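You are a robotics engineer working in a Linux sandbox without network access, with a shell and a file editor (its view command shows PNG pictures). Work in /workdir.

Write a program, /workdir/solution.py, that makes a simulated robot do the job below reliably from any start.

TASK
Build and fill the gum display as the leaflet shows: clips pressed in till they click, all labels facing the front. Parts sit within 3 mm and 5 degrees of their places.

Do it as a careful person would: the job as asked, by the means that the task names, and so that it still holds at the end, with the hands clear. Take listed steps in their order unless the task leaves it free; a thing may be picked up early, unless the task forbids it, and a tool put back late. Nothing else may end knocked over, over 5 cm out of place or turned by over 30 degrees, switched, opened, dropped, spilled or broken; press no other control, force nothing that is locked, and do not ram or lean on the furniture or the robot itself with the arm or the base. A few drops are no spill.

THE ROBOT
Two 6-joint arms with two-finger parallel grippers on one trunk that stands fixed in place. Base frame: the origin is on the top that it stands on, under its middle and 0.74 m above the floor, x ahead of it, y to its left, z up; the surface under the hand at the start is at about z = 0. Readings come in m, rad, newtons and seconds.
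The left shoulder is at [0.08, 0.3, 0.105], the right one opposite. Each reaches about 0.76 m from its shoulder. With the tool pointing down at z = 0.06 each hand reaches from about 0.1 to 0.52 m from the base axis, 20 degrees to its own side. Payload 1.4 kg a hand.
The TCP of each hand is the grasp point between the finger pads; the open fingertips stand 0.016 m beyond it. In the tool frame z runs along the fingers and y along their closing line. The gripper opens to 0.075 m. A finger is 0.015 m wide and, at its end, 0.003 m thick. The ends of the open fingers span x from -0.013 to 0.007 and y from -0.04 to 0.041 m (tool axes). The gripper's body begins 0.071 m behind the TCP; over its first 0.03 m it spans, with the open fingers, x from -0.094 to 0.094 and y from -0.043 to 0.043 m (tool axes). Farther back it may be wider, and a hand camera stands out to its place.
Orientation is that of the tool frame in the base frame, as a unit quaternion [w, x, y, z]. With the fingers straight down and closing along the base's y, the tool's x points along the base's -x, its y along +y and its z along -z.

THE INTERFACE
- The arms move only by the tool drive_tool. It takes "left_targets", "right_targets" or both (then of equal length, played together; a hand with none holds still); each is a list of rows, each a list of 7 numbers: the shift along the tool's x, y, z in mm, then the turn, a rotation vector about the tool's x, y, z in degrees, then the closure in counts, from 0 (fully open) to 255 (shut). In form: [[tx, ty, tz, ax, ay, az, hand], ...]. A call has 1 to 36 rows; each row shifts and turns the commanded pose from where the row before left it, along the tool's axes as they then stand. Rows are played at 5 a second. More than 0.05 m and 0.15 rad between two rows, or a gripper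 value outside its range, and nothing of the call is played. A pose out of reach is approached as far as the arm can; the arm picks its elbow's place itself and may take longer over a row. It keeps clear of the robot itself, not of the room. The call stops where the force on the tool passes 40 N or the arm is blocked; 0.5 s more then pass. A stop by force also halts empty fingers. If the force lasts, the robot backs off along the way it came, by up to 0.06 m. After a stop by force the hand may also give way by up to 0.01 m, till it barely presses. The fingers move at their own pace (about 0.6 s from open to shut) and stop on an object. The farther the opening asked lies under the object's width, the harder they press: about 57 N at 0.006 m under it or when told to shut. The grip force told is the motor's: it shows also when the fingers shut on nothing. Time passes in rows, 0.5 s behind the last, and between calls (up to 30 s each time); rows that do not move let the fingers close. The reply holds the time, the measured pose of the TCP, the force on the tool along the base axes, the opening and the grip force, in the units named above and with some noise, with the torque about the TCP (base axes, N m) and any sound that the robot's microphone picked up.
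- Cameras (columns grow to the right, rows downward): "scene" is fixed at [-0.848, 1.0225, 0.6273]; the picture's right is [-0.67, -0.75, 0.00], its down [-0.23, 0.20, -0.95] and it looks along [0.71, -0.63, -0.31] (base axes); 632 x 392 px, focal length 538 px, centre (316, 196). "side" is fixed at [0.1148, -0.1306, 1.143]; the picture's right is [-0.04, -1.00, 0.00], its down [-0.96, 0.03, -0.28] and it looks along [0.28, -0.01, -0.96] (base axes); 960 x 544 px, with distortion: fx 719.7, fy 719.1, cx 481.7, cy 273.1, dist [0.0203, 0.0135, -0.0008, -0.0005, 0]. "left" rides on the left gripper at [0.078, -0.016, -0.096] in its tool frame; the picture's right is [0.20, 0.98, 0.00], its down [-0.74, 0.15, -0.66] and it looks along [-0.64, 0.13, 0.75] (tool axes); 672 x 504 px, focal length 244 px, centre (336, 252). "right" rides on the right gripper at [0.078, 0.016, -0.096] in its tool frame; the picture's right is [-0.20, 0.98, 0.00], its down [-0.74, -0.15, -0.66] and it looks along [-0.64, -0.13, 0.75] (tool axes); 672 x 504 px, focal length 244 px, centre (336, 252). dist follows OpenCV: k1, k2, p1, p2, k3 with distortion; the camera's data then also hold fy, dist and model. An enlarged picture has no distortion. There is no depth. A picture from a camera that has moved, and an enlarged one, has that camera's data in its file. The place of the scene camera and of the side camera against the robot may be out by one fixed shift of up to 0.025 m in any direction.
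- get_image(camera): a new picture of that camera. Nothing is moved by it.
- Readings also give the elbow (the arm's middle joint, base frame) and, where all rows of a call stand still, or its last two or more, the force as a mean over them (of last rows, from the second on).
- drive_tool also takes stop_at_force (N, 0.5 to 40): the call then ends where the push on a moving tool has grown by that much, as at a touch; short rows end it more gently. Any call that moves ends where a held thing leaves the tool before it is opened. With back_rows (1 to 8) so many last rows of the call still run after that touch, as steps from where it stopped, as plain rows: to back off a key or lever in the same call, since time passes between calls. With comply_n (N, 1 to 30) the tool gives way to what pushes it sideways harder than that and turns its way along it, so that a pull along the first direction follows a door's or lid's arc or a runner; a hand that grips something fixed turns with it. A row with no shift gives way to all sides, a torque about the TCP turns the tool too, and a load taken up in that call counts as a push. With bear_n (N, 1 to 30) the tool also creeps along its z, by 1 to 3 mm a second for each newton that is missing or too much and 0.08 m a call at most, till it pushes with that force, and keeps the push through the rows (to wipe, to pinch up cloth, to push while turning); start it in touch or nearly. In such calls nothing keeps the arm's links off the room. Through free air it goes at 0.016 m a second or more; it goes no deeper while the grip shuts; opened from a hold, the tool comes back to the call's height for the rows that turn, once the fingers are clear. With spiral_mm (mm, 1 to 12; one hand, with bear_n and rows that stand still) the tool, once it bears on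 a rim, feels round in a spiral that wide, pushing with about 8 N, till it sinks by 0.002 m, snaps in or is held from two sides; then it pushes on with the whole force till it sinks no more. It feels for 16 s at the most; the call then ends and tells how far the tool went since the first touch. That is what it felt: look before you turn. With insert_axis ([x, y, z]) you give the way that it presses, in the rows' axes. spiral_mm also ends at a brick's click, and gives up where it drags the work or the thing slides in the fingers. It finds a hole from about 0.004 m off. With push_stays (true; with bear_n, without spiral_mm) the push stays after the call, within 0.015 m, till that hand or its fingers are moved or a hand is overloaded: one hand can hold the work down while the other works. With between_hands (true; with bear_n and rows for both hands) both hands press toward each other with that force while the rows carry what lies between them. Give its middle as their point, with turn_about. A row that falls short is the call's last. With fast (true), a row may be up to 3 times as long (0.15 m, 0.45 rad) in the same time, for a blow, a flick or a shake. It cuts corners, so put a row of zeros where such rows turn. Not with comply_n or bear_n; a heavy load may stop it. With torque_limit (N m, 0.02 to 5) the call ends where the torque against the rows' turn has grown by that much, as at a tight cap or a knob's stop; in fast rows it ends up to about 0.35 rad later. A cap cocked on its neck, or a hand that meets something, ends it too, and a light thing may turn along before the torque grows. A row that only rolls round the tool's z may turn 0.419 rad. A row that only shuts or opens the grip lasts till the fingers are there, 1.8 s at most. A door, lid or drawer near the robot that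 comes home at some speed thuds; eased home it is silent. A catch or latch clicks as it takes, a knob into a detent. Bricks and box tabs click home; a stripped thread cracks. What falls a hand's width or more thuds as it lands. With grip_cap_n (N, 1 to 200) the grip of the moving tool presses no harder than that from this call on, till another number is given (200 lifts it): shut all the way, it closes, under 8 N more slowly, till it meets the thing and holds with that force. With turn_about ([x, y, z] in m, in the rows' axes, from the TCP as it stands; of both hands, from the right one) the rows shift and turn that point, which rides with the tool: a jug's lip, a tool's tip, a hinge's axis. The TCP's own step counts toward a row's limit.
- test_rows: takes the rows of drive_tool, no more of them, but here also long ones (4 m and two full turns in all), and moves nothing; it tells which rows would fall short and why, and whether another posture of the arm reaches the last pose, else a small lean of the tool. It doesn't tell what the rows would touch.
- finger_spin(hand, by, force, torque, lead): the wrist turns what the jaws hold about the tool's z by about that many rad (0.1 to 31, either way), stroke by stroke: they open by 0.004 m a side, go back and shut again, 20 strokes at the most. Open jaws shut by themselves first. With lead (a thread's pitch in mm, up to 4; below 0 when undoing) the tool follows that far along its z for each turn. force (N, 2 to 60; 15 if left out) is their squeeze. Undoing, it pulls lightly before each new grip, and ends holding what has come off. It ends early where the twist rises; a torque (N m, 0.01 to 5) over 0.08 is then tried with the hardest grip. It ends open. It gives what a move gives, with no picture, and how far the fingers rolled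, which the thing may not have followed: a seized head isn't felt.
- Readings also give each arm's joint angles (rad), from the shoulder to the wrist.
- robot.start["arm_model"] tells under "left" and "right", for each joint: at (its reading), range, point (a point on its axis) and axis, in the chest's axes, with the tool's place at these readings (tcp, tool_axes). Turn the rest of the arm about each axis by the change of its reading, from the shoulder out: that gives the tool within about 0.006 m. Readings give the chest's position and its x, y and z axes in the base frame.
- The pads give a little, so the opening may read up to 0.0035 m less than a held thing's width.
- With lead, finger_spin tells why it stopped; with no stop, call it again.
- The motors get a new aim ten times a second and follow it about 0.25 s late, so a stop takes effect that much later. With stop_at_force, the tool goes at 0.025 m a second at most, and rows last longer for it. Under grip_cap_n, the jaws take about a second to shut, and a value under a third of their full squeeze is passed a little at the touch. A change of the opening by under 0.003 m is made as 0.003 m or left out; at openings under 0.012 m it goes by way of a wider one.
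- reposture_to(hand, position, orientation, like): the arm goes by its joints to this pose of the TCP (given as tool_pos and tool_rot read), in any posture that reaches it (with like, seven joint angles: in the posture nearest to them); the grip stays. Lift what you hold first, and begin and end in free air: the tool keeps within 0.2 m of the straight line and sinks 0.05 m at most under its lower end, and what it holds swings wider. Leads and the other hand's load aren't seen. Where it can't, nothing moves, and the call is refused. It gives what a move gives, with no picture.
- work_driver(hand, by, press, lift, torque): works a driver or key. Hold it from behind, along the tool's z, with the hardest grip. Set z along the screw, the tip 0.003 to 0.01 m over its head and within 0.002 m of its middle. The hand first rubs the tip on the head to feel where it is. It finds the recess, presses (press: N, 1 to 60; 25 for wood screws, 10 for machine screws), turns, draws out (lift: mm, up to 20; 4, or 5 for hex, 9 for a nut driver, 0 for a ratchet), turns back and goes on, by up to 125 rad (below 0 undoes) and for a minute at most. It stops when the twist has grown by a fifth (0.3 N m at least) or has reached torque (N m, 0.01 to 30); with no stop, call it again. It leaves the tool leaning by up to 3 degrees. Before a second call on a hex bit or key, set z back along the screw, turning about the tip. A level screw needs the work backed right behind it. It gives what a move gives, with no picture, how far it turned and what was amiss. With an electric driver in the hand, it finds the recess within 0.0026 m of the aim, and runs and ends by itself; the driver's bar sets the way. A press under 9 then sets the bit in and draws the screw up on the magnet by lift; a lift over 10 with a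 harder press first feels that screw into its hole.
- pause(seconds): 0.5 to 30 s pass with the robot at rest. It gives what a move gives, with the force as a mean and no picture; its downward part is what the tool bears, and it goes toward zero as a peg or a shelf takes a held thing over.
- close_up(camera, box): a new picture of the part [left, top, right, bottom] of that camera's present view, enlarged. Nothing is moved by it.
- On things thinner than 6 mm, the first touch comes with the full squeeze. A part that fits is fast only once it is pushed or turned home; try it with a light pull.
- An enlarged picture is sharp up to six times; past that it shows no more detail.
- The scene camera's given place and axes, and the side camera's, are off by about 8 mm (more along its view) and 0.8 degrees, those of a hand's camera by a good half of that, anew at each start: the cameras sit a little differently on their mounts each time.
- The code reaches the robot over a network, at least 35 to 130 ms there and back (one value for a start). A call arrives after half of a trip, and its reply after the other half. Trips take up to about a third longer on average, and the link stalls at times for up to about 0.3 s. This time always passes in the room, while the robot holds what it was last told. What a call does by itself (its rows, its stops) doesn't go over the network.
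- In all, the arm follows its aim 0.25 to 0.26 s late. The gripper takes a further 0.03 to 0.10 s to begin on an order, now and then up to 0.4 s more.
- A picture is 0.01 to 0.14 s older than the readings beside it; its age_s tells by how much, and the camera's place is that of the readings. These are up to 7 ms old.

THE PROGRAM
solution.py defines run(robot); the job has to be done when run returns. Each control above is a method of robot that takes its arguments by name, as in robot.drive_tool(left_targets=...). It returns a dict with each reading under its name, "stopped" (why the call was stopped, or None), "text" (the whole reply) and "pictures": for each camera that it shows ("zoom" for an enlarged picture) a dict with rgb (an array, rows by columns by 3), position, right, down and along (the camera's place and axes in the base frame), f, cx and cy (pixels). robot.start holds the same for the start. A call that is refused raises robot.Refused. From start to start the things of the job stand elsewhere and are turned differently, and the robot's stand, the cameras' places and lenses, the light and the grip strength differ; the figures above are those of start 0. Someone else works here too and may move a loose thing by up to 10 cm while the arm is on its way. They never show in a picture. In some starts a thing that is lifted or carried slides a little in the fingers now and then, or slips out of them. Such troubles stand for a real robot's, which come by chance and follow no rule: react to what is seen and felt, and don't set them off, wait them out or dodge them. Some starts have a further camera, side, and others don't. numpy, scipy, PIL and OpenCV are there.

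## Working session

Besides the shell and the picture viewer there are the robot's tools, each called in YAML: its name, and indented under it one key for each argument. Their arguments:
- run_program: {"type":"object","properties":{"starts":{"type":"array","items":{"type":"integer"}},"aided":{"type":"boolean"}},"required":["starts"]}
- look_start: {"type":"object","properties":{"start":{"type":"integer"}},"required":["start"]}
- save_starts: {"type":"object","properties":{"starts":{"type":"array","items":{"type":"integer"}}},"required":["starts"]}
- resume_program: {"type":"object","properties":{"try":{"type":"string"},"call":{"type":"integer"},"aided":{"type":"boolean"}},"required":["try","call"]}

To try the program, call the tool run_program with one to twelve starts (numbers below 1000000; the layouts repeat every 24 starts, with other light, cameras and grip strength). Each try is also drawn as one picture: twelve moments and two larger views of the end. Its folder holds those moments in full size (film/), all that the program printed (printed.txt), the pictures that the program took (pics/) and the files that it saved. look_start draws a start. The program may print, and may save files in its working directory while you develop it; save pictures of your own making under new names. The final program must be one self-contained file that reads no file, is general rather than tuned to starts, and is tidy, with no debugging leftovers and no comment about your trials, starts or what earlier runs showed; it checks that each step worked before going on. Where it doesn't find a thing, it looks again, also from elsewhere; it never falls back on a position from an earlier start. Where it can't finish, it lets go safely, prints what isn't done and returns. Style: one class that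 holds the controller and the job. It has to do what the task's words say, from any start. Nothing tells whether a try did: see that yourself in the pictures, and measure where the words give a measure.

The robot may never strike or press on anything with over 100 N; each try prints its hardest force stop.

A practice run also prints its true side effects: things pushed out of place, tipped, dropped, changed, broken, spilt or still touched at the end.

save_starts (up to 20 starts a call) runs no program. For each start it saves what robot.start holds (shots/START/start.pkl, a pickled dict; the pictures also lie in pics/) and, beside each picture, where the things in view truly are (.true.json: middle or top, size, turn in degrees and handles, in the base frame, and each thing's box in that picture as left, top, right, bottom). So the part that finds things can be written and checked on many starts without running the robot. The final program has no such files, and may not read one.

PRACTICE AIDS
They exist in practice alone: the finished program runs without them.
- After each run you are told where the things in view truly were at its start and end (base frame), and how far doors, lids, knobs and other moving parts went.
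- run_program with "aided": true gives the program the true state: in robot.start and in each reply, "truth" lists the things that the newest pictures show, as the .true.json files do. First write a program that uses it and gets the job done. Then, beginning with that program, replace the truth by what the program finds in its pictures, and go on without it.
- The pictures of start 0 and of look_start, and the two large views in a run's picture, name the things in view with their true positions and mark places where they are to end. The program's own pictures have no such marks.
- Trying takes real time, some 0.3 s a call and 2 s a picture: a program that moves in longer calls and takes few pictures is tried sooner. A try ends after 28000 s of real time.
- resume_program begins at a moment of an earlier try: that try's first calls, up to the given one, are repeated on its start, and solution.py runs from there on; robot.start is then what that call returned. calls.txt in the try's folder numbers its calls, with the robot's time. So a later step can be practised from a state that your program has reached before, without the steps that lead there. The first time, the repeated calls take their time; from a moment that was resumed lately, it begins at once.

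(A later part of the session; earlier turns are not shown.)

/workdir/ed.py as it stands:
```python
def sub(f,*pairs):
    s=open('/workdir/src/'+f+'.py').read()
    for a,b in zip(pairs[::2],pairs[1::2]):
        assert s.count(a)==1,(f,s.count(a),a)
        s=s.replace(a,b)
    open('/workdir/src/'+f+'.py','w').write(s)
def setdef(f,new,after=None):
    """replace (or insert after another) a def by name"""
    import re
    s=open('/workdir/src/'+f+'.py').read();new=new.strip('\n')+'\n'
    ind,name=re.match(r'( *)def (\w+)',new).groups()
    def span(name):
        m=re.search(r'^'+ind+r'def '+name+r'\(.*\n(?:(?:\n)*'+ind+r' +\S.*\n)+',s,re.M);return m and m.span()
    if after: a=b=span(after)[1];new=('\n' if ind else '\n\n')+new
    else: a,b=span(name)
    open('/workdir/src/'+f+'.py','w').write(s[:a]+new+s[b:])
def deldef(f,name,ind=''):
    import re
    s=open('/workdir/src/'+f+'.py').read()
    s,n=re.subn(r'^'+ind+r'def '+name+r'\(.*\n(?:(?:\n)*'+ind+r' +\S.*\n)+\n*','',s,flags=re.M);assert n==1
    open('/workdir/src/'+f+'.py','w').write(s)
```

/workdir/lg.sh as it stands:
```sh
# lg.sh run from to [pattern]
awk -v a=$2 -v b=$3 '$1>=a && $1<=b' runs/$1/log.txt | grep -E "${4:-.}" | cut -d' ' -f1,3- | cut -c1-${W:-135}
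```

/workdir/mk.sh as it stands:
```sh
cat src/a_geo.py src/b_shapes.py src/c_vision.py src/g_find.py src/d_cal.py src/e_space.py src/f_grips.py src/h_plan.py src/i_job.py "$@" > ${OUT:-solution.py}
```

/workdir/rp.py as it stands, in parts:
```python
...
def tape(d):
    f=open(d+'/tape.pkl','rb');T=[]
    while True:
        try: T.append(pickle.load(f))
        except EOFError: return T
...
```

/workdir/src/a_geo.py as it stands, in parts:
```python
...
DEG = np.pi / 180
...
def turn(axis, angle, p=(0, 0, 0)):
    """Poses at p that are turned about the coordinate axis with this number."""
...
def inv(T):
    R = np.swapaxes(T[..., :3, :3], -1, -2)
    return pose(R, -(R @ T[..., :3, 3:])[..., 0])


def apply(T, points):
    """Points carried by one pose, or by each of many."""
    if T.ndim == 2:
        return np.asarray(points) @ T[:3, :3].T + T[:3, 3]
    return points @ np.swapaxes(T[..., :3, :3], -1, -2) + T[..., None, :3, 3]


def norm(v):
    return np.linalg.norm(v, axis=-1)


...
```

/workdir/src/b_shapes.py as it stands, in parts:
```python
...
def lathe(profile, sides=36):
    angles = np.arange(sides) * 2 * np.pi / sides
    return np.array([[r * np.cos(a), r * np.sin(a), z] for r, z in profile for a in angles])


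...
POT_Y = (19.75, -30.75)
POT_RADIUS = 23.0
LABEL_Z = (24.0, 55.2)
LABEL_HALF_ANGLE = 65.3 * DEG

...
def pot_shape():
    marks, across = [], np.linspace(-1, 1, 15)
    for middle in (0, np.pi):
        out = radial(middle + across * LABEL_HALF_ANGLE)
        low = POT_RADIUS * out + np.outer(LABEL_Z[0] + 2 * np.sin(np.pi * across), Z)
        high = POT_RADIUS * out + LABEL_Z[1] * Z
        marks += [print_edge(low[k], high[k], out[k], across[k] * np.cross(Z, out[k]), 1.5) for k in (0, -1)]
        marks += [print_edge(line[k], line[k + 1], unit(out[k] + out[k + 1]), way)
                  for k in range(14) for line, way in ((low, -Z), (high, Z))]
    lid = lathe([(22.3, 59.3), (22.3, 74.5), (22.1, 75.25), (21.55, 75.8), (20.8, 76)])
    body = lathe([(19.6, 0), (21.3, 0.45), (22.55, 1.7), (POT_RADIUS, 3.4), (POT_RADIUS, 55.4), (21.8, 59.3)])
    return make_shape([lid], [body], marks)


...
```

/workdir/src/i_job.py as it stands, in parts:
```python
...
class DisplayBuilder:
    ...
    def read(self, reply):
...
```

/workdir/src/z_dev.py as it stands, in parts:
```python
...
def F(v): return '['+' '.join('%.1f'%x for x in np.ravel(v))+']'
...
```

```bash
cd /workdir && python - <<'E'
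from ed import *
sub('src/b_shapes.py','POT_RADIUS = 23.0','POT_RADIUS = 23.3','LABEL_Z = (24.0, 55.2)','LABEL_Z = (23.1, 54.1)','65.3 * DEG','64.9 * DEG',
'lathe([(22.3, 59.3), (22.3, 74.5), (22.1, 75.25), (21.55, 75.8), (20.8, 76)])','lathe([(22.55, 58.4), (22.55, 73.0), (22.2, 74.3), (21.25, 75.3), (19.9, 75.65)])',
'lathe([(19.6, 0), (21.3, 0.45), (22.55, 1.7), (POT_RADIUS, 3.4), (POT_RADIUS, 55.4), (21.8, 59.3)])','lathe([(20.7, 0), (22.0, 0.35), (22.95, 1.3), (POT_RADIUS, 2.6), (POT_RADIUS, 55.4), (21.8, 58.4)])')
E
cat > tl.py <<'E'
# tl.py run name from to : truth of a thing and tool position, in the base's frame
exec(open('rp.py').read())
T=tape('runs/'+sys.argv[1]);B=None
for n,(name,k,r) in enumerate(T[:int(sys.argv[4])+1]):
    tr=r.get('truth') or [];tr=tr.get('things',[]) if isinstance(tr,dict) else tr
    for t in tr:
        if 'base' in t['name'] and 'centre' in t: B=turn(2,t['yaw']*DEG,np.array(t['centre'])*[1,1,0])
    if n>=int(sys.argv[3]) and name=='drive_tool':
        h='left' if 'left_targets' in k else 'right';p=np.array(r[h+'_tool_pos'])
        C=sorted([t for t in tr if sys.argv[2] in t['name'] and 'centre' in t],key=lambda t:norm(p-t['centre']))[:1]
        print(n,h[0],len(k[h+'_targets']),F(apply(inv(B),p)*1e3),'%.1f'%(r[h+'_opening']*1e3),'F',F(np.array(r[h+'_contact_force'])@B[:3,:3]),*[(F(apply(inv(B),t['centre'])*1e3),t['yaw'],t['tilt']) for t in C],r.get('heard') or '')
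E
python tl.py 024_start13 sign 944 964; python tl.py 024_start1 sign 1280 1292;python tl.py 024_start4 sign 1040 1050; python tl.py 024_start7 sign 1243 1253; grep -h "plan sign" runs/024_start{13,1,4,7,2}/log.txt | grep seat | cut -c1-150
```

```text
945 l 8 [-83.4 93.5 172.9] 3.1 F [-0.6 -2.1 -0.7] ('[-2.2 91.4 125.0]', -97.0, 0) 
946 l 8 [-83.8 95.0 171.5] 3.1 F [-0.5 1.5 0.0] ('[-1.3 92.5 124.0]', -96.0, 0) 
947 l 8 [-83.2 94.9 173.3] 3.1 F [-0.1 1.8 -1.0] ('[-1.4 93.5 126.0]', -96.0, 0) 
948 l 3 [-83.8 95.5 166.8] 3.1 F [-0.5 3.1 2.0] ('[-1.3 92.5 120.0]', -96.0, 0) 
949 l 10 [-81.5 96.2 152.1] 3.1 F [0.5 1.3 0.0] ('[0.8 91.8 103.0]', -97.0, 2) 
954 l 1 [-82.5 96.3 149.0] 3.1 F [-0.2 0.5 0.1] ('[0.8 91.8 102.0]', -97.0, 1) 
955 l 11 [-83.5 97.5 146.5] 3.1 F [0.4 0.8 2.8] ('[-0.2 91.7 101.0]', -97.0, 1) 
956 l 2 [-82.2 96.2 147.8] 3.1 F [-0.5 1.8 -1.1] ('[-0.2 91.7 101.0]', -97.0, 0) 
957 l 1 [-83.5 96.1 148.3] 15.3 F [1.6 3.1 1.2] ('[0.1 89.7 101.0]', -97.0, 2) 
958 l 4 [-137.5 91.2 167.5] 15.3 F [2.1 -2.2 -0.4] ('[0.1 89.7 101.0]', -97.0, 2) 
959 r 10 [462.3 -130.9 244.5] 15.3 F [-2.1 0.6 -3.4] ('[0.1 89.7 101.0]', -97.0, 2) 
961 l 11 [-73.4 80.8 280.6] 15.3 F [-1.4 -1.1 -1.7] ('[0.1 89.7 101.0]', -97.0, 2) 
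964 l 23 [-534.1 -254.8 248.7] 15.3 F [-2.4 3.6 6.4] ('[0.1 89.7 101.0]', -97.0, 2) 
1280 l 11 [-76.8 96.4 166.5] 3.3 F [2.3 1.4 0.5] ('[-0.4 91.1 110.0]', -73.0, 0) 
1285 l 3 [-76.3 96.5 158.4] 3.3 F [1.2 2.7 0.2] ('[0.6 90.8 102.0]', -73.0, 0) 
1286 l 12 [-77.5 96.8 156.0] 3.3 F [2.3 -0.2 3.9] ('[0.6 90.8 101.0]', -73.0, 0) 
1287 l 2 [-76.9 96.6 156.8] 3.3 F [-3.2 -4.4 -0.2] ('[0.6 90.8 101.0]', -73.0, 0) 
1288 l 1 [-77.1 97.5 156.8] 15.3 F [1.3 -0.7 1.3] ('[0.5 94.0 101.0]', -73.0, 2) 
1289 l 5 [-133.0 99.1 187.1] 15.3 F [1.8 0.7 -0.7] ('[-0.2 95.2 101.0]', -73.0, 3) 
1290 r 10 [347.2 -274.7 246.5] 15.3 F [-0.7 -0.1 -2.6] ('[-0.2 95.2 101.0]', -73.0, 3) 
1292 l 14 [-121.6 78.0 249.1] 15.3 F [3.1 3.1 2.4] ('[-0.2 95.2 101.0]', -73.0, 3) 
1043 l 4 [-23.4 93.7 165.5] 3.2 F [1.6 0.8 -0.1] ('[-0.6 91.4 101.0]', -6.0, 0) 
1044 l 10 [-24.1 94.9 164.9] 3.2 F [1.1 -0.1 4.8] ('[-0.6 91.4 101.0]', -6.0, 0) 
1045 l 1 [-23.5 94.7 165.4] 3.2 F [-2.1 -1.5 -3.3] ('[-0.6 91.4 101.0]', -6.0, 0) 
1046 l 1 [-23.6 94.8 165.4] 15.1 F [1.6 -0.8 -0.5] ('[-0.4 89.5 101.0]', -6.0, 2) 
1047 l 5 [-54.9 95.6 219.6] 15.1 F [0.9 -2.5 -3.0] ('[-0.4 89.5 101.0]', -6.0, 2) 
1048 r 23 [-29.8 -766.0 248.4] 15.1 F [2.2 -1.0 3.2] ('[-0.4 89.5 101.0]', -6.0, 2) 
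1050 l 8 [-85.2 76.9 286.5] 15.1 F [1.2 -2.1 -3.1] ('[-0.4 89.5 101.0]', -6.0, 2) 
1246 l 4 [-80.3 85.0 168.4] 3.1 F [7.9 9.8 1.2] ('[0.2 92.0 101.0]', -88.0, 1) 
1247 l 13 [-81.8 85.6 165.7] 3.1 F [3.1 3.5 3.4] ('[-0.8 92.1 101.0]', -88.0, 1) 
1248 l 3 [-80.0 85.4 168.2] 3.1 F [7.6 9.0 2.6] ('[0.2 92.0 101.0]', -88.0, 0) 
1249 l 1 [-80.5 85.9 167.4] 15.2 F [0.2 0.3 -0.3] ('[0.1 89.1 101.0]', -88.0, 3) 
1250 l 4 [-135.7 86.5 177.7] 15.2 F [4.9 6.3 1.2] ('[0.1 89.1 101.0]', -88.0, 3) 
1251 r 9 [209.4 -217.4 245.7] 15.2 F [1.2 1.9 0.4] ('[0.1 89.1 101.0]', -88.0, 3) 
1253 l 14 [-123.0 72.9 262.8] 15.2 F [-6.6 -7.2 -4.8] ('[0.1 89.1 101.0]', -88.0, 3) 
931 1273s  plan sign (228,0,22 y-95 t2) left tip(-60,0,133) dir[ 1.  -0.  -0.3] w3 seat (0,92,14 y0 t0) cost 6.2 0.1s
1264 1751s  plan sign (426,102,139 y-65 t44) left tip(-61,0,132) dir[ 0.9  0.  -0.5] w3 seat (0,92,14 y0 t0) cost 4.9 0.1s
1022 1410s  plan sign (380,20,34 y-70 t26) left tip(-21,0,134) dir[ 0.5 -0.  -0.9] w3 seat (0,92,14 y0 t0) cost 1.5 0.1s
1225 1724s  plan sign (449,6,106 y-78 t44) left tip(-60,0,136) dir[ 1.  -0.  -0.3] w3 seat (0,92,14 y0 t0) cost 9.8 0.0s
1196 1621s  plan sign (334,-132,73 y-89 t39) left tip(-62,0,133) dir[ 0.7  0.  -0.7] w3 seat (0,92,14 y0 t0) cost 2.1 0.1sTraceback (most recent call last):
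  File "<stdin>", line 2, in <module>
  File "/workdir/ed.py", line 2, in sub
    s=open('/workdir/src/'+f+'.py').read()
      ~~~~^^^^^^^^^^^^^^^^^^^^^^^^^
FileNotFoundError: [Errno 2] No such file or directory: '/workdir/src/src/b_shapes.py.py'
```

```bash
cd /workdir && cat ed.py; python - <<'E'
from ed import *
sub('b_shapes','POT_RADIUS = 23.0','POT_RADIUS = 23.3','LABEL_Z = (24.0, 55.2)','LABEL_Z = (23.1, 54.1)','65.3 * DEG','64.9 * DEG',
'lathe([(22.3, 59.3), (22.3, 74.5), (22.1, 75.25), (21.55, 75.8), (20.8, 76)])','lathe([(22.55, 58.4), (22.55, 73.0), (22.2, 74.3), (21.25, 75.3), (19.9, 75.65)])',
'lathe([(19.6, 0), (21.3, 0.45), (22.55, 1.7), (POT_RADIUS, 3.4), (POT_RADIUS, 55.4), (21.8, 59.3)])','lathe([(20.7, 0), (22.0, 0.35), (22.95, 1.3), (POT_RADIUS, 2.6), (POT_RADIUS, 55.4), (21.8, 58.4)])')
E
W=170 sh lg.sh 024_start9 85 330 'PLACE|TROUBLE|TRUTH|!!|GAUGE|plan|shut|CHECK|press|PUT' | head -70
```

```text
def sub(f,*pairs):
    s=open('/workdir/src/'+f+'.py').read()
    for a,b in zip(pairs[::2],pairs[1::2]):
        assert s.count(a)==1,(f,s.count(a),a)
        s=s.replace(a,b)
    open('/workdir/src/'+f+'.py','w').write(s)
def setdef(f,new,after=None):
    """replace (or insert after another) a def by name"""
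    import re
    s=open('/workdir/src/'+f+'.py').read();new=new.strip('\n')+'\n'
    ind,name=re.match(r'( *)def (\w+)',new).groups()
    def span(name):
        m=re.search(r'^'+ind+r'def '+name+r'\(.*\n(?:(?:\n)*'+ind+r' +\S.*\n)+',s,re.M);return m and m.span()
    if after: a=b=span(after)[1];new=('\n' if ind else '\n\n')+new
    else: a,b=span(name)
    open('/workdir/src/'+f+'.py','w').write(s[:a]+new+s[b:])
def deldef(f,name,ind=''):
    import re
    s=open('/workdir/src/'+f+'.py').read()
    s,n=re.subn(r'^'+ind+r'def '+name+r'\(.*\n(?:(?:\n)*'+ind+r' +\S.*\n)+\n*','',s,flags=re.M);assert n==1
    open('/workdir/src/'+f+'.py','w').write(s)
88   shut right 2.2 57.7
94  plan divider (308,66,79 y54 t44) right tip(-1,0,10) dir[ 0.2  0.  -1. ] w2 seat (-99,10,9 y90 t0) cost 1.6 0.1s
97   GAUGE - [-0.5 -9.7 46.4] maxxy 9.7 maxz 47.0 doubt 0.9
100   GAUGE - [-0.7 -0.2 13.3] maxxy 0.9 maxz 13.6 doubt 0.9
103   press 3 False [0.1 0.4 -0.3 0.1 0.0 -0.2] [0.3, 0.5, 2.7]
105   GAUGE - [-0.3 -0.1 -0.0] maxxy 0.4 maxz 0.2 doubt 1.1
107   press 14 False [0.0 0.2 -0.2 -0.0 0.1 0.1] [-0.7, -0.4, 5.6]
108   press 20 False [0.0 0.2 -0.0 -0.0 0.1 0.1] [-0.5, 0.2, 4.8]
109   press 25 False [0.0 0.2 -0.0 -0.0 0.1 0.1] [-0.8, 0.0, 4.1]
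110   press 29 False [0.0 0.2 -0.0 -0.0 0.1 0.1] [-1.1, -0.2, 4.8]
111   press 32 False [-0.1 0.3 0.0 0.0 0.1 0.0] [-0.9, 0.5, 5.5]
112   press 33 False [-0.3 0.2 0.0 0.1 0.6 -0.2] [1.0, 0.7, 5.1]
118   GAUGE H [23.4 24.6 44.2] maxxy 34.2 maxz 52.0 doubt 1.0
125   press 3 False [28.8 -18.8 24.2 -4.7 -6.6 0.7] [1.2, -1.9, 6.8]
129   GAUGE H [18.8 30.5 22.9] maxxy 36.8 maxz 31.1 doubt 0.4
135   GAUGE H [10.5 22.4 38.4] maxxy 24.8 maxz 42.9 doubt 2.0
142   press 3 False [25.6 -12.3 36.5 0.4 -4.6 -0.6] [0.1, -2.1, 9.5]
146   GAUGE H [17.8 37.3 15.1] maxxy 43.0 maxz 26.5 doubt 1.4
151   GAUGE H [11.4 14.5 48.6] maxxy 20.9 maxz 50.7 doubt 2.8
153   !! stopped in row 4 (right hand): the force on the tool passed its limit at 45 N (the readings are from after the stop); the commanded pose is now the measured one 
154 TROUBLE the right arm was stopped: stopped in row 4 (right hand): the force on the tool passed its limit at 45 N (the readings are from after the stop); the commanded
154 TROUBLE the right arm was stopped: stopped in row 4 (right hand): the force on the tool passed its limit at 45 N (the readings are from after the stop); the commanded
157   shut right 2.0 58.6
161 PLACE divider (-99,10,9 y90 t0) cpu 189
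161  plan divider (201,-170,58 y83 t18) right tip(-1,0,10) dir[ 0.2  0.  -1. ] w2 seat (-99,10,9 y90 t0) cost 3.7 0.1s
164   GAUGE - [-0.2 -10.2 45.8] maxxy 10.3 maxz 48.0 doubt 0.9
167   GAUGE - [-0.2 -0.1 14.1] maxxy 0.3 maxz 14.4 doubt 0.9
171   press 3 False [0.3 0.8 -0.4 0.0 0.1 0.3] [-0.5, -0.1, 2.6]
173   GAUGE - [-0.3 0.4 -0.1] maxxy 0.6 maxz 0.2 doubt 1.1
175   press 14 False [0.1 -0.3 -0.1 -0.1 -0.0 0.1] [-0.9, 1.3, 2.6]
176   press 20 False [0.1 -0.3 -0.0 -0.1 -0.0 0.1] [-0.6, 1.2, 1.9]
177   press 25 False [0.1 -0.3 -0.0 -0.1 -0.0 0.1] [-0.6, 1.1, 2.4]
178   press 29 False [0.1 -0.3 -0.0 -0.1 -0.0 0.1] [-0.9, 1.8, 2.7]
179   press 32 False [0.1 -0.3 -0.0 -0.1 -0.0 0.1] [-0.5, 1.7, 3.3]
180   press 33 False [0.3 -0.2 -0.1 0.0 -0.5 0.4] [-0.1, 0.1, 3.5]
186   GAUGE H [25.0 31.4 47.9] maxxy 41.3 maxz 57.9 doubt 0.4
193   press 3 False [32.0 -24.3 22.5 -5.6 -7.0 0.7] [-1.6, -0.2, 5.2]
197   GAUGE H [24.9 30.7 23.7] maxxy 40.4 maxz 31.5 doubt 0.4
202   GAUGE H [19.9 25.8 30.0] maxxy 33.0 maxz 36.6 doubt 1.0
209   press 3 False [30.9 -24.3 20.6 -5.3 -6.8 0.4] [0.5, 0.0, 4.0]
213   GAUGE H [23.9 31.6 22.7] maxxy 41.0 maxz 32.7 doubt 0.5
217   GAUGE H [19.9 23.6 30.2] maxxy 31.1 maxz 33.9 doubt 1.0
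224   press 3 False [30.7 -23.8 20.9 -5.4 -6.9 0.3] [0.6, 0.9, 4.4]
228   GAUGE H [23.6 29.8 23.2] maxxy 38.9 maxz 31.8 doubt 0.5
233   GAUGE H [8.1 35.5 32.1] maxxy 45.2 maxz 62.4 doubt 1.9
240   press 3 False [-34.3 1.8 16.9 -0.9 5.8 0.2] [-0.6, -0.4, 11.5]
244   GAUGE H [11.6 -36.2 35.2] maxxy 45.5 maxz 65.2 doubt 0.7
250   GAUGE H [-4.9 -10.0 8.2] maxxy 11.1 maxz 11.4 doubt 0.5
257   press 3 False [31.5 -27.1 23.9 -6.2 -7.2 0.0] [-0.2, 0.5, 4.3]
261   GAUGE H [26.5 31.0 24.3] maxxy 41.4 maxz 31.8 doubt 0.4
266   GAUGE H [22.1 26.7 33.1] maxxy 35.3 maxz 39.9 doubt 0.4
273   press 3 False [32.1 -26.0 23.2 -6.0 -7.4 0.0] [-0.2, 0.5, 3.9]
277   GAUGE H [25.7 31.7 23.8] maxxy 41.6 maxz 32.0 doubt 0.4
282   GAUGE H [20.5 26.2 32.5] maxxy 33.9 maxz 39.3 doubt 0.4
289   press 3 False [32.3 -24.2 22.8 -5.8 -7.4 0.6] [-0.3, -1.7, 4.9]
293   GAUGE H [25.0 31.4 23.6] maxxy 40.9 maxz 32.0 doubt 0.4
299   GAUGE H [21.4 26.3 31.9] maxxy 34.5 maxz 38.8 doubt 0.5
306   press 3 False [33.1 -25.4 23.3 -6.0 -7.4 0.4] [-0.8, -0.9, 4.4]
310   GAUGE H [25.7 32.8 23.9] maxxy 42.6 maxz 32.1 doubt 0.5
310 TROUBLE the divider does not go into its place insert
310 TROUBLE the divider does not go into its place advance seat attempt insert
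313   shut right 2.0 57.5
317 PUTAWAY
325   TRUTH lane divider [0.217, 0.056, 0.127] 130.0 11 off 111
325   TRUTH lane divider [0.219, 0.06, 0.104] 130.0 11 off 91
325   TRUTH lane divider [0.215, 0.065, 0.065] 130.0 11 off 58
325   TRUTH lane divider [0.237, 0.089, 0.139] 131.0 21 off 138
325   TRUTH lane divider [0.238, 0.115, 0.012] 100.0 75 off 93
325 PLACE divider (-99,10,9 y90 t0) cpu 210
325  plan divider (197,32,0 y39 t0) right tip(11,0,11) dir[ 0.2  0.  -1. ] w2 seat (-99,10,9 y90 t0) cost 1.5 0.2s
```

```bash
cd /workdir && W=330 sh lg.sh 024_start9 100 130 'text|LAG|settle'; python - <<'E'
exec(open('rp.py').read())
T=tape('runs/024_start9')
for n in (106,107,108): print(T[n][2]['text'][-900:]);print([k for k in T[n][2] if not k.startswith(('left_','right_'))])
import collections
C=collections.Counter()
for d in glob.glob('runs/024_*'):
    for name,k,r in tape(d):
        for l in r.get('text',r.get('refused','')).split('\n'):
            if l and not l.startswith(('left_','right_','chest','time_s','heard')):
                import re;C[name,re.sub(r'[-\d.]+','#',l)[:170]]+=1
for k,v in C.most_common(25): print(v,k)
E
```

```text
101   settle 1 [0.3 -0.3 0.3 0.2 -0.0 -0.0]
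107   text right hand out of reach, approached as far as the arm can: row 3 (row 3: the arm would meet the robot's body; short by 0.007 m and 0.017 rad)
108   text right hand out of reach, approached as far as the arm can: row 1 (row 1: the arm would meet the robot's body; short by 0.005 m and 0.017 rad)
110   text right hand out of reach, approached as far as the arm can: row 1 (row 1: the arm would meet the robot's body; short by 0.007 m and 0.017 rad)
111   text right hand out of reach, approached as far as the arm can: row 1 (row 1: the arm would meet the robot's body; short by 0.005 m and 0.017 rad)
112   text right hand out of reach, approached as far as the arm can: row 3 (row 3: the arm would meet the robot's body; short by 0.005 m and 0.052 rad)
123   settle 5 [20.3 19.3 16.4 4.5 -4.6 0.2]
130   text left hand out of reach, approached as far as the arm can: row 12 (row 12: the arm would meet the other arm; short by 0.008 m and 0.07 rad)
130   LAG left [ -7.63 -11.66  -2.82  11.96 -12.83 -67.79]
time_s: 200.9
left_tool_pos: [0.1887, 0.5003, 0.2485]
left_tool_rot: [0.171, -0.47, 0.861, 0.096]
left_contact_force: [-0.3, -0.2, -1.8]
left_wrist_torque: [0.05, 0.01, 0.01]
left_opening: 0.0158
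left_grip_force: 0.0
left_joint angles: [-0.997, -0.206, 0.0, 1.504, 1.447, 1.578, 0.003]
left_elbow: [0.042, 0.2718, 0.363]
right_tool_pos: [0.1724, -0.1992, 0.0346]
right_tool_rot: [0.079, -0.64, 0.761, 0.07]
right_contact_force: [-2.2, -0.9, 1.0]
right_wrist_torque: [0.01, 0.0, 0.01]
right_opening: 0.002
right_grip_force: 57.9
right_joint angles: [0.757, -0.469, 0.0, 2.525, 0.918, 1.442, -0.63]
right_elbow: [-0.0119, -0.3678, 0.3399]
right joints allow a turn about the tool's z of: [0.0, -1.396]
chest position: [-0.0001, -0.0003, 0.105]
chest axes: [[1.0, 0.0, 0.0], [0.0, 1.0, 0.0], [0.0, 0.0, 1.0]]
['stopped', 'text', 'time_s', "right joints allow a turn about the tool's z of", 'chest position', 'chest axes', 'truth', 'pictures']
 0.2485]
left_tool_rot: [0.171, -0.47, 0.861, 0.096]
left_contact_force: [0.3, -1.1, -1.1]
left_wrist_torque: [0.02, 0.04, 0.0]
left_opening: 0.0158
left_grip_force: 0.1
left_joint angles: [-0.997, -0.206, 0.0, 1.504, 1.447, 1.578, 0.003]
left_elbow: [0.042, 0.2718, 0.363]
right_tool_pos: [0.1723, -0.1995, 0.0343]
right_tool_rot: [0.079, -0.641, 0.76, 0.07]
right_contact_force: [-0.7, -0.4, 5.6]
right_wrist_torque: [0.0, -0.02, 0.02]
right_opening: 0.002
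right_grip_force: 57.8
right_joint angles: [0.756, -0.471, 0.0, 2.527, 0.916, 1.44, -0.634]
right_elbow: [-0.0131, -0.369, 0.3402]
right hand out of reach, approached as far as the arm can: row 3 (row 3: the arm would meet the robot's body; short by 0.007 m and 0.017 rad)
right joints allow a turn about the tool's z of: [0.0, -1.222]
chest position: [-0.0001, -0.0003, 0.105]
chest axes: [[1.0, 0.0, 0.0], [0.0, 1.0, 0.0], [0.0, 0.0, 1.0]]
['stopped', 'text', 'time_s', 'right hand out of reach, approached as far as the arm can', "right joints allow a turn about the tool's z of", 'chest position', 'chest axes', 'truth', 'pictures']
 0.2485]
left_tool_rot: [0.171, -0.47, 0.861, 0.096]
left_contact_force: [0.1, -0.2, -0.8]
left_wrist_torque: [0.04, 0.01, 0.02]
left_opening: 0.0158
left_grip_force: 0.1
left_joint angles: [-0.997, -0.206, 0.0, 1.504, 1.447, 1.578, 0.003]
left_elbow: [0.042, 0.2718, 0.363]
right_tool_pos: [0.1723, -0.1995, 0.0343]
right_tool_rot: [0.079, -0.641, 0.76, 0.07]
right_contact_force: [-0.5, 0.2, 4.8]
right_wrist_torque: [0.02, -0.02, 0.0]
right_opening: 0.002
right_grip_force: 57.6
right_joint angles: [0.756, -0.471, 0.0, 2.527, 0.916, 1.44, -0.634]
right_elbow: [-0.0131, -0.369, 0.3402]
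right hand out of reach, approached as far as the arm can: row 1 (row 1: the arm would meet the robot's body; short by 0.005 m and 0.017 rad)
right joints allow a turn about the tool's z of: [0.0, -1.222]
chest position: [-0.0001, -0.0003, 0.105]
chest axes: [[1.0, 0.0, 0.0], [0.0, 1.0, 0.0], [0.0, 0.0, 1.0]]
['stopped', 'text', 'time_s', 'right hand out of reach, approached as far as the arm can', "right joints allow a turn about the tool's z of", 'chest position', 'chest axes', 'truth', 'pictures']
5523 ('drive_tool', "right joints allow a turn about the tool's z of: [#, #]")
4636 ('close_up', '# times; it has an f, cx and cy of its own')
3260 ('drive_tool', "left joints allow a turn about the tool's z of: [#, #]")
1283 ('drive_tool', 'stops so far: #, the hardest at # N')
800 ('get_image', 'taken')
59 ('reposture_to', 'stops so far: #, the hardest at # N')
20 ('drive_tool', "right hand out of reach, approached as far as the arm can: row # (row #: the arm would meet the robot's body; short by # m and # rad)")
9 ('drive_tool', 'right hand out of reach, approached as far as the arm can: row # (row #: the arm would meet the other arm; short by # m and # rad)')
3 ('drive_tool', 'stopped in row # (left hand): the held thing left the tool; the commanded pose is now the measured one')
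3 ('drive_tool', 'left hand out of reach, approached as far as the arm can: row # (row #: the arm would meet the other arm; short by # m and # rad)')
2 ('drive_tool', 'stopped in row # (right hand): the held thing left the tool; the commanded pose is now the measured one')
2 ('drive_tool', 'stopped in row # (right hand): the force on the tool passed its limit at # N (the readings are from after the stop); the commanded pose is now the measured one')
2 ('drive_tool', 'left hand out of reach, approached as far as the arm can: row # (row #: joint # at its end (# is at the shoulder); short by # m and # rad)')
2 ('drive_tool', 'right hand out of reach, approached as far as the arm can: row # (row #: joint # at its end (# is at the shoulder); short by # m and # rad)')
1 ('drive_tool', "left hand out of reach, approached as far as the arm can: row # (row #: the arm can't take that pose from this posture; short by # m and # rad)")
```

```bash
cd /workdir && python - <<'E'
exec(open('rp.py').read())
for d in sorted(glob.glob('runs/024_*')):
    T=tape(d);L=open(d+'/log.txt').read().split('\n')[:-1]
    for n,(name,k,r) in enumerate(T):
        for key in r:
            if 'out of reach' in key or key=='stopped' and r[key] and 'force' in r[key]:
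                h='left' if 'left_targets' in k else 'right';ctx=[l for l in L if int(l.split()[0])<n and any(w in l for w in('plan','grasp','GAUGE','shut','press'))][-1:] or ['- - -']
                print(d[-7:],n,h[0],len(k[h+'_targets']),r[key][:7],r[key].split(':')[1][1:70].replace('the arm would meet the ',''),r[h+'_tool_pos'],' '.join(ctx[0].split()[2:5]))
E
cat src/e_space.py
```

```text
_start1 399 l 9 row 3 ( other arm; short by 0.005 m and 0.035 rad) [0.3095, -0.0533, 0.2216] GAUGE H [0.2
_start1 456 l 17 row 7 ( joint 4 at its end (1 is at the shoulder); short by 0.022 m and 0.052 [0.522, 0.0868, 0.2133] GAUGE H [-0.7
start13 562 r 11 row 11  robot's body; short by 0.008 m and 0.017 rad) [0.2302, -0.4196, 0.0603] grasp right tip(12,5,2)
start21 467 r 10 row 3 ( other arm; short by 0.013 m and 0.087 rad) [0.3714, -0.2056, 0.0512] GAUGE H [30.5
start21 482 l 21 row 16  other arm; short by 0.007 m and 0.017 rad) [0.1748, -0.1677, 0.4306] GAUGE H [-2.4
start21 505 l 20 row 2 ( the arm can't take that pose from this posture; short by 0.011 m and  [0.2464, -0.1334, 0.4222] plan mint ticket
start21 510 r 20 stopped the force on the tool passed its limit at 40 N (the readings are from [0.3847, -0.7691, 0.0354] grasp right tip(0,0,4)
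_start9 107 r 11 row 3 ( robot's body; short by 0.007 m and 0.017 rad) [0.1723, -0.1995, 0.0343] GAUGE - [-0.3
_start9 108 r 9 row 1 ( robot's body; short by 0.005 m and 0.017 rad) [0.1723, -0.1995, 0.0343] press 14 False
_start9 109 r 9 row 1 ( robot's body; short by 0.005 m and 0.017 rad) [0.1723, -0.1995, 0.0343] press 20 False
_start9 110 r 8 row 1 ( robot's body; short by 0.007 m and 0.017 rad) [0.1723, -0.1995, 0.0343] press 25 False
_start9 111 r 8 row 1 ( robot's body; short by 0.005 m and 0.017 rad) [0.1722, -0.1996, 0.0343] press 29 False
_start9 112 r 8 row 3 ( robot's body; short by 0.005 m and 0.052 rad) [0.1723, -0.1996, 0.0343] press 32 False
_start9 130 l 20 row 12  other arm; short by 0.008 m and 0.07 rad) [0.2322, -0.0877, 0.265] GAUGE H [18.8
_start9 131 r 11 row 1 ( other arm; short by 0.015 m and 0.052 rad) [0.1948, -0.175, 0.0562] GAUGE H [18.8
_start9 136 r 11 row 1 ( other arm; short by 0.01 m and 0.052 rad) [0.1948, -0.175, 0.0561] GAUGE H [10.5
_start9 137 r 12 row 1 ( other arm; short by 0.013 m and 0.052 rad) [0.1948, -0.175, 0.0561] GAUGE H [10.5
_start9 138 r 12 row 1 ( other arm; short by 0.014 m and 0.052 rad) [0.1948, -0.175, 0.0561] GAUGE H [10.5
_start9 139 r 12 row 1 ( other arm; short by 0.014 m and 0.052 rad) [0.1948, -0.175, 0.0561] GAUGE H [10.5
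_start9 140 r 12 row 1 ( other arm; short by 0.015 m and 0.052 rad) [0.1948, -0.175, 0.0561] GAUGE H [10.5
_start9 141 r 17 row 1 ( other arm; short by 0.004 m and 0.0 rad) [0.1948, -0.175, 0.0561] GAUGE H [10.5
_start9 147 r 12 row 1 ( other arm; short by 0.008 m and 0.0 rad) [0.1947, -0.175, 0.056] GAUGE H [17.8
_start9 153 r 10 stopped the force on the tool passed its limit at 45 N (the readings are from [0.1923, -0.1755, 0.0506] GAUGE H [11.4
_start9 155 l 28 row 4 ( joint 4 at its end (1 is at the shoulder); short by 0.02 m and 0.07 r [0.2371, 0.0359, 0.2805] GAUGE H [11.4
_start9 175 r 11 row 2 ( robot's body; short by 0.006 m and 0.017 rad) [0.1726, -0.1997, 0.0337] GAUGE - [-0.3
_start9 176 r 9 row 1 ( robot's body; short by 0.006 m and 0.017 rad) [0.1726, -0.1997, 0.0337] press 14 False
_start9 177 r 9 row 1 ( robot's body; short by 0.004 m and 0.017 rad) [0.1726, -0.1997, 0.0337] press 20 False
_start9 178 r 8 row 1 ( robot's body; short by 0.007 m and 0.035 rad) [0.1726, -0.1997, 0.0337] press 25 False
_start9 179 r 8 row 1 ( robot's body; short by 0.005 m and 0.017 rad) [0.1726, -0.1997, 0.0337] press 29 False
_start9 180 r 8 row 3 ( robot's body; short by 0.003 m and 0.035 rad) [0.1726, -0.1997, 0.0336] press 32 False
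_start9 331 r 25 row 9 ( joint 4 at its end (1 is at the shoulder); short by 0.003 m and 0.14  [0.3124, 0.1036, 0.2199] plan divider (468,-211,7
_start9 334 r 18 row 1 ( joint 4 at its end (1 is at the shoulder); short by 0.043 m and 0.07  [0.3126, 0.1034, 0.2185] plan divider (241,98,4
_start9 576 r 11 row 3 ( robot's body; short by 0.005 m and 0.017 rad) [0.1728, -0.1989, 0.0344] GAUGE - [-0.1
_start9 577 r 9 row 1 ( robot's body; short by 0.005 m and 0.017 rad) [0.1728, -0.1989, 0.0344] press 14 False
_start9 578 r 9 row 1 ( robot's body; short by 0.004 m and 0.017 rad) [0.1728, -0.1989, 0.0344] press 20 False
_start9 579 r 8 row 1 ( robot's body; short by 0.007 m and 0.017 rad) [0.1728, -0.1989, 0.0344] press 25 False
_start9 580 r 8 row 1 ( robot's body; short by 0.005 m and 0.017 rad) [0.1728, -0.1989, 0.0344] press 29 False
_start9 581 r 8 row 3 ( robot's body; short by 0.003 m and 0.035 rad) [0.1728, -0.1989, 0.0344] press 32 False
_start9 803 r 9 row 2 ( robot's body; short by 0.004 m and 0.017 rad) [0.1737, -0.1878, 0.0362] press 14 False
# ---------------------------------------------------------------- free space

def obstacle(T, corners):
    """The box, or the cylinder if they are many, that holds these corners at pose T."""
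    if len(corners) == 8:
        own = pose(unit(corners[[4, 2, 1]] - corners[0]).T)
        T, corners = T @ own, apply(inv(own), corners)
    low, high = corners.min(0), corners.max(0)
    half = (high - low) / 2
    radius = half[0] * (len(corners) > 60)
    centre, extent = apply(T, low + half), abs(T[:3, :3]) @ half
    return Record(axes=T[:3, :3], centre=centre, half=half - [radius, radius, 0], radius=radius,
                  low=centre - extent, high=centre + extent)


def obstacles_of(things):
    return [obstacle(thing.pose, solid) for thing in things for solid in thing.kind.shape.solids]


def clearance(points, radii, obstacles, balls=None, enough=0.03):
    """For each set of spheres, its least distance to the obstacles and to further spheres."""
    flat, radii = points.reshape(-1, 3), np.broadcast_to(radii, points.shape[:-1]).ravel()
    least = np.full(len(flat), enough)
    low, high = flat.T - (radii + enough), flat.T + (radii + enough)
    lowest, highest = low.min(1, initial=9), high.max(1, initial=-9)

    def within(a, b):
        if (a > highest).any() or (b < lowest).any():
            return []
        near = np.flatnonzero((low[2] < b[2]) & (low[1] < b[1]) & (high[1] > a[1]))
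        return near[(low[0, near] < b[0]) & (high[0, near] > a[0])]

    for thing in obstacles:
        near = within(thing.low, thing.high)
        if len(near):
            x, y, z = (abs((flat[near] - thing.centre) @ thing.axes) - thing.half).T
            out = np.hypot(x.clip(0), y.clip(0)) + np.maximum(x, y).clip(max=0) - thing.radius
            out = np.hypot(out.clip(0), z.clip(0)) + np.maximum(out, z).clip(max=0)
            least[near] = np.minimum(least[near], out - radii[near])
    for group in np.array_split(balls, len(balls) // 12 + 1) if balls is not None else ():
        near = within((group[:, :3] - group[:, 3:]).min(0), (group[:, :3] + group[:, 3:]).max(0))
        if len(near):
            least[near] = np.minimum(least[near], (cdist(flat[near], group[:, :3]) - group[:, 3]).min(1) - radii[near])
    return least.reshape(points.shape[:-1]).min(-1)


def chain(a, b, radius, count):
    return np.c_[np.linspace(a, b, count), np.full(count, radius)] * MM


def finger_balls():
    rows, sections = [], np.array(FINGER_SECTIONS)[::-1].T
    for z in (14.2, 10.5, 6, 1, -5, -12, -20, -30, -41, -53):
        x0, x1, inner, outer = (np.interp(z, sections[0], column) for column in sections[1:5])
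        r = (outer - inner) / 2
        count = round((x0 - x1 - 1.5 * r) / max(4.5, 1.9 * r)) + 1
        rows.append(chain([x0 - 0.8 * r, inner + r, z], [x1 + 0.8 * r, inner + r, z], r, count))
    return np.concatenate(rows)


FINGER_BALLS = finger_balls()
HAND_BALLS = np.concatenate([chain([-2, y, -75], [-85, y, -75], 17, 5) for y in (-33, -11, 11, 33)]
                            + [chain([87, -15, -106], [87, 15, -106], 21, 3), chain([60, 0, -114], [0, 0, -120], 20, 3),
                               chain([-78, 0, -100], [-44, 0, -110], 26, 2), chain([-44, 0, -112], [-44, 0, -140], 36, 2)])
LINK_BALLS = (chain([0, 0, 140], [0, 0, 264], 50, 3), chain([30, 0, 50], [245, 0, 60], 46, 6),
              chain([-25, 0, -74], [25, 0, -74], 44, 2))
ROBOT_SOLIDS = [(turn(1, -12 * DEG, -0.01 * X), lathe([(30, 0), (30, 900)]) * MM),
                (shift(-0.02 * X), lathe([(54, 0), (54, 80)]) * MM)]
ROBOT_SOLIDS += [(shift(arm_root(hand)[:3, 3] * [1, 1, 0]), solid * MM) for hand in SIDE
                 for solid in (slab(76, 204, 0, 22), lathe([(50, 0), (50, 140)]))]
FIXTURES = [obstacle(*solid) for solid in ROBOT_SOLIDS]
JOINT_LEVERS = np.array([0.45, 0.45, 0.4, 0.26, 0.2, 0.13])
ROOM = 0.022
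GRIP_PLAY = 0.018
RELEASE_PLAY = 0.011


def tool_balls(opening, load=()):
    """Spheres (x, y, z, radius) that stand for the gripper and the points of its load."""
    finger = FINGER_BALLS + [0, opening / 2, 0, 0]
    return np.r_[finger, finger * [1, -1, 1, 1], HAND_BALLS, np.c_[np.reshape(load, (-1, 3)), np.zeros(len(load))]]


def placed(T, balls):
    return np.c_[apply(T, balls[:, :3]), balls[:, 3]]


def arm_balls(root, q, tool):
    return np.concatenate([placed(T, balls) for T, balls in zip(links(root, q), (*LINK_BALLS, tool))])


def arm_solids(arm, readings, opening):
    """Convex solids round the upper arm, the forearm, the wrist and the gripper."""
    ball, frames = unit(block(*[(-1, 0, 1)] * 3)), links(arm.root, true_joints(arm.errors, readings))
    solids = [np.concatenate([b[:3] + b[3] * ball for b in balls] + [0.04 * ball]) for balls in LINK_BALLS]
    return [*map(apply, frames, solids), *(apply(frames[3], solid) for solid in gripper_solids(opening))]


def room(space, q):
    """The free distance round an arm in each of these postures."""
    groups = (*LINK_BALLS, space.tool)
    frames = links(space.root, q)
    points = np.concatenate([apply(T, balls[:, :3]) for T, balls in zip(frames, groups)], 1)
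    radii = np.concatenate(groups)[:, 3]
    free = np.minimum(clearance(points, radii, space.obstacles, space.other), (points[..., 2] - radii).min(1) - space.floor)
    outer = space.tool[norm(space.tool[:, :3] + WRIST_TO_TCP) > 0.11][::3]
    for T, balls in zip(frames, LINK_BALLS[:2]):
        local, axis = apply(inv(T) @ frames[3], outer[:, :3]) - balls[0, :3], balls[-1, :3] - balls[0, :3]
        apart = norm(local - (local @ axis / dot(axis, axis)).clip(0, 1)[..., None] * axis)
        free = np.minimum(free, 2 * ((apart - outer[:, 3]).min(1) - balls[0, 3]))
    return free


def stride(a, b):
    return norm((a - b) * JOINT_LEVERS)


def raised(space, q, height):
    """The posture with the TCP that much higher, tilted where the joints' limits ask for it."""
    goal, weights = shift(height * Z) @ forward(space.root, q), np.repeat([1, 0.04], 3)
    free = np.ones(6)
    for _ in range(8):
        J = jacobian(space.root, q) * weights[:, None] * free
        q = q + np.linalg.solve(J.T @ J + 2e-4 * np.eye(6), J.T @ (gap(goal, forward(space.root, q)) * weights)).clip(-0.3, 0.3)
        free = free * ((q > space.low) & (q < space.high))
        q = q.clip(space.low, space.high)
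    return q


def find_path(space, start, goal, rng, growth=0.15):
    """Postures between which the arm can go straight in joint space, or None."""
    ends = room(space, np.array([start, goal])) - 2 * MM

    def passable(a, b):
        q = np.linspace(a, b, int(stride(a, b) / 0.012) + 2)
        wanted = np.minimum(ends[0] + growth * stride(q, start), ends[1] + growth * stride(q, goal)).clip(max=ROOM)
        return all((room(space, q[k::3]) >= wanted[k::3]).all() for k in range(min(3, len(q))))

    if passable(start, goal):
        return [start, goal]
    trees = [[[start]], [[goal]]]
    for tree, height in product(trees, (0.03, 0.03, 0.04, 0.05, 0.07, 0.08)):
        above_it = raised(space, tree[-1][-1], height)
        if passable(tree[-1][-1], above_it):
            tree.append(tree[-1] + [above_it])
    pairs = sorted(product(*trees), key=lambda pair: len(pair[0]) ** 2 + len(pair[1]) ** 2)
    path = next((a + b[::-1] for a, b in pairs if passable(a[-1], b[-1])), None)
    for attempt in range(0 if path else 500):
        tree, other = trees[attempt % 2], trees[1 - attempt % 2]
        aim = (start + rng.random() * (goal - start) + rng.normal([0, -0.3, -0.1, 0, 0, 0], 0.6)).clip(space.low, space.high)
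        branch = min(tree, key=lambda b: stride(b[-1], aim) * rng.uniform(1, 1.5))
        step = branch[-1] + (aim - branch[-1]) * min(1, rng.uniform(0.02, 0.2) / stride(aim, branch[-1]))
        if passable(branch[-1], step):
            tree.append(branch + [step])
            twin = min(other, key=lambda b: stride(b[-1], step) * rng.uniform(1, 1.5))
            if passable(step, twin[-1]):
                path = (tree[-1] + twin[::-1])[::-1 if attempt % 2 else 1]
                break
    if not path:
        return find_path(space, start, goal, rng, growth / 4) if growth > 0.02 else None
    for _ in range(16):
        i, j = np.sort(rng.integers(len(path) - 1, size=2))
        a, b = (path[k] + rng.random() * (path[k + 1] - path[k]) for k in (i, j))
        if i < j and passable(a, b):
            path = path[:i + 1] + [a, b] + path[j + 1:]
    return path


def paced(path, step=0.045):
    """Postures along a path, one for each row of a drive."""
    q = np.concatenate([np.linspace(a, b, int(stride(a, b) / 0.002) + 2) for a, b in zip(path, path[1:])])
    T = forward(np.eye(4), q)
    moves = gap(T[1:], T[:-1])
    effort = np.max([norm(moves[:, :3]) / step, norm(moves[:, 3:]) / 0.14, abs(np.diff(q, axis=0)).max(1) / 0.2], 0)
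    spent = np.r_[0, np.cumsum(effort)]
    marks = np.linspace(0, spent[-1], int(spent[-1]) + 2)[1:]
    return np.stack([np.interp(marks, spent, joint) for joint in q.T], 1)


def viewpoints(arm, target, distances, rng, count=3000):
    """Random postures in which the hand's camera sees a point from above, beyond the fingertips."""
    bearing = np.arctan2(*(target - arm.root[:3, 3])[1::-1])
    pitch, lean, roll, across, down, distance = rng.uniform([-1.7, -1.1, -2, -0.6, -0.6, distances[0]],
                                                            [0.2, 1.1, 2, 0.6, -0.3, distances[1]], (count, 6)).T
    T = turn(2, bearing) @ turn(1, pitch) @ turn(0, lean) @ POINT_DOWN @ turn(2, roll)
    seen = unit(np.c_[across, down, np.ones(count)]) * distance[:, None]
    T[:, :3, 3] = target - (T @ arm.mount @ shift(seen))[:, :3, 3]
    steepness = ((T @ arm.mount)[:, 2, 3] - target[2]) / distance
    q = inverse(arm.root, T)
    keep = (slack(read_joints(arm.errors, q)) > 0.08) & (steepness > 0.6)
    return q[keep], steepness[keep]
```

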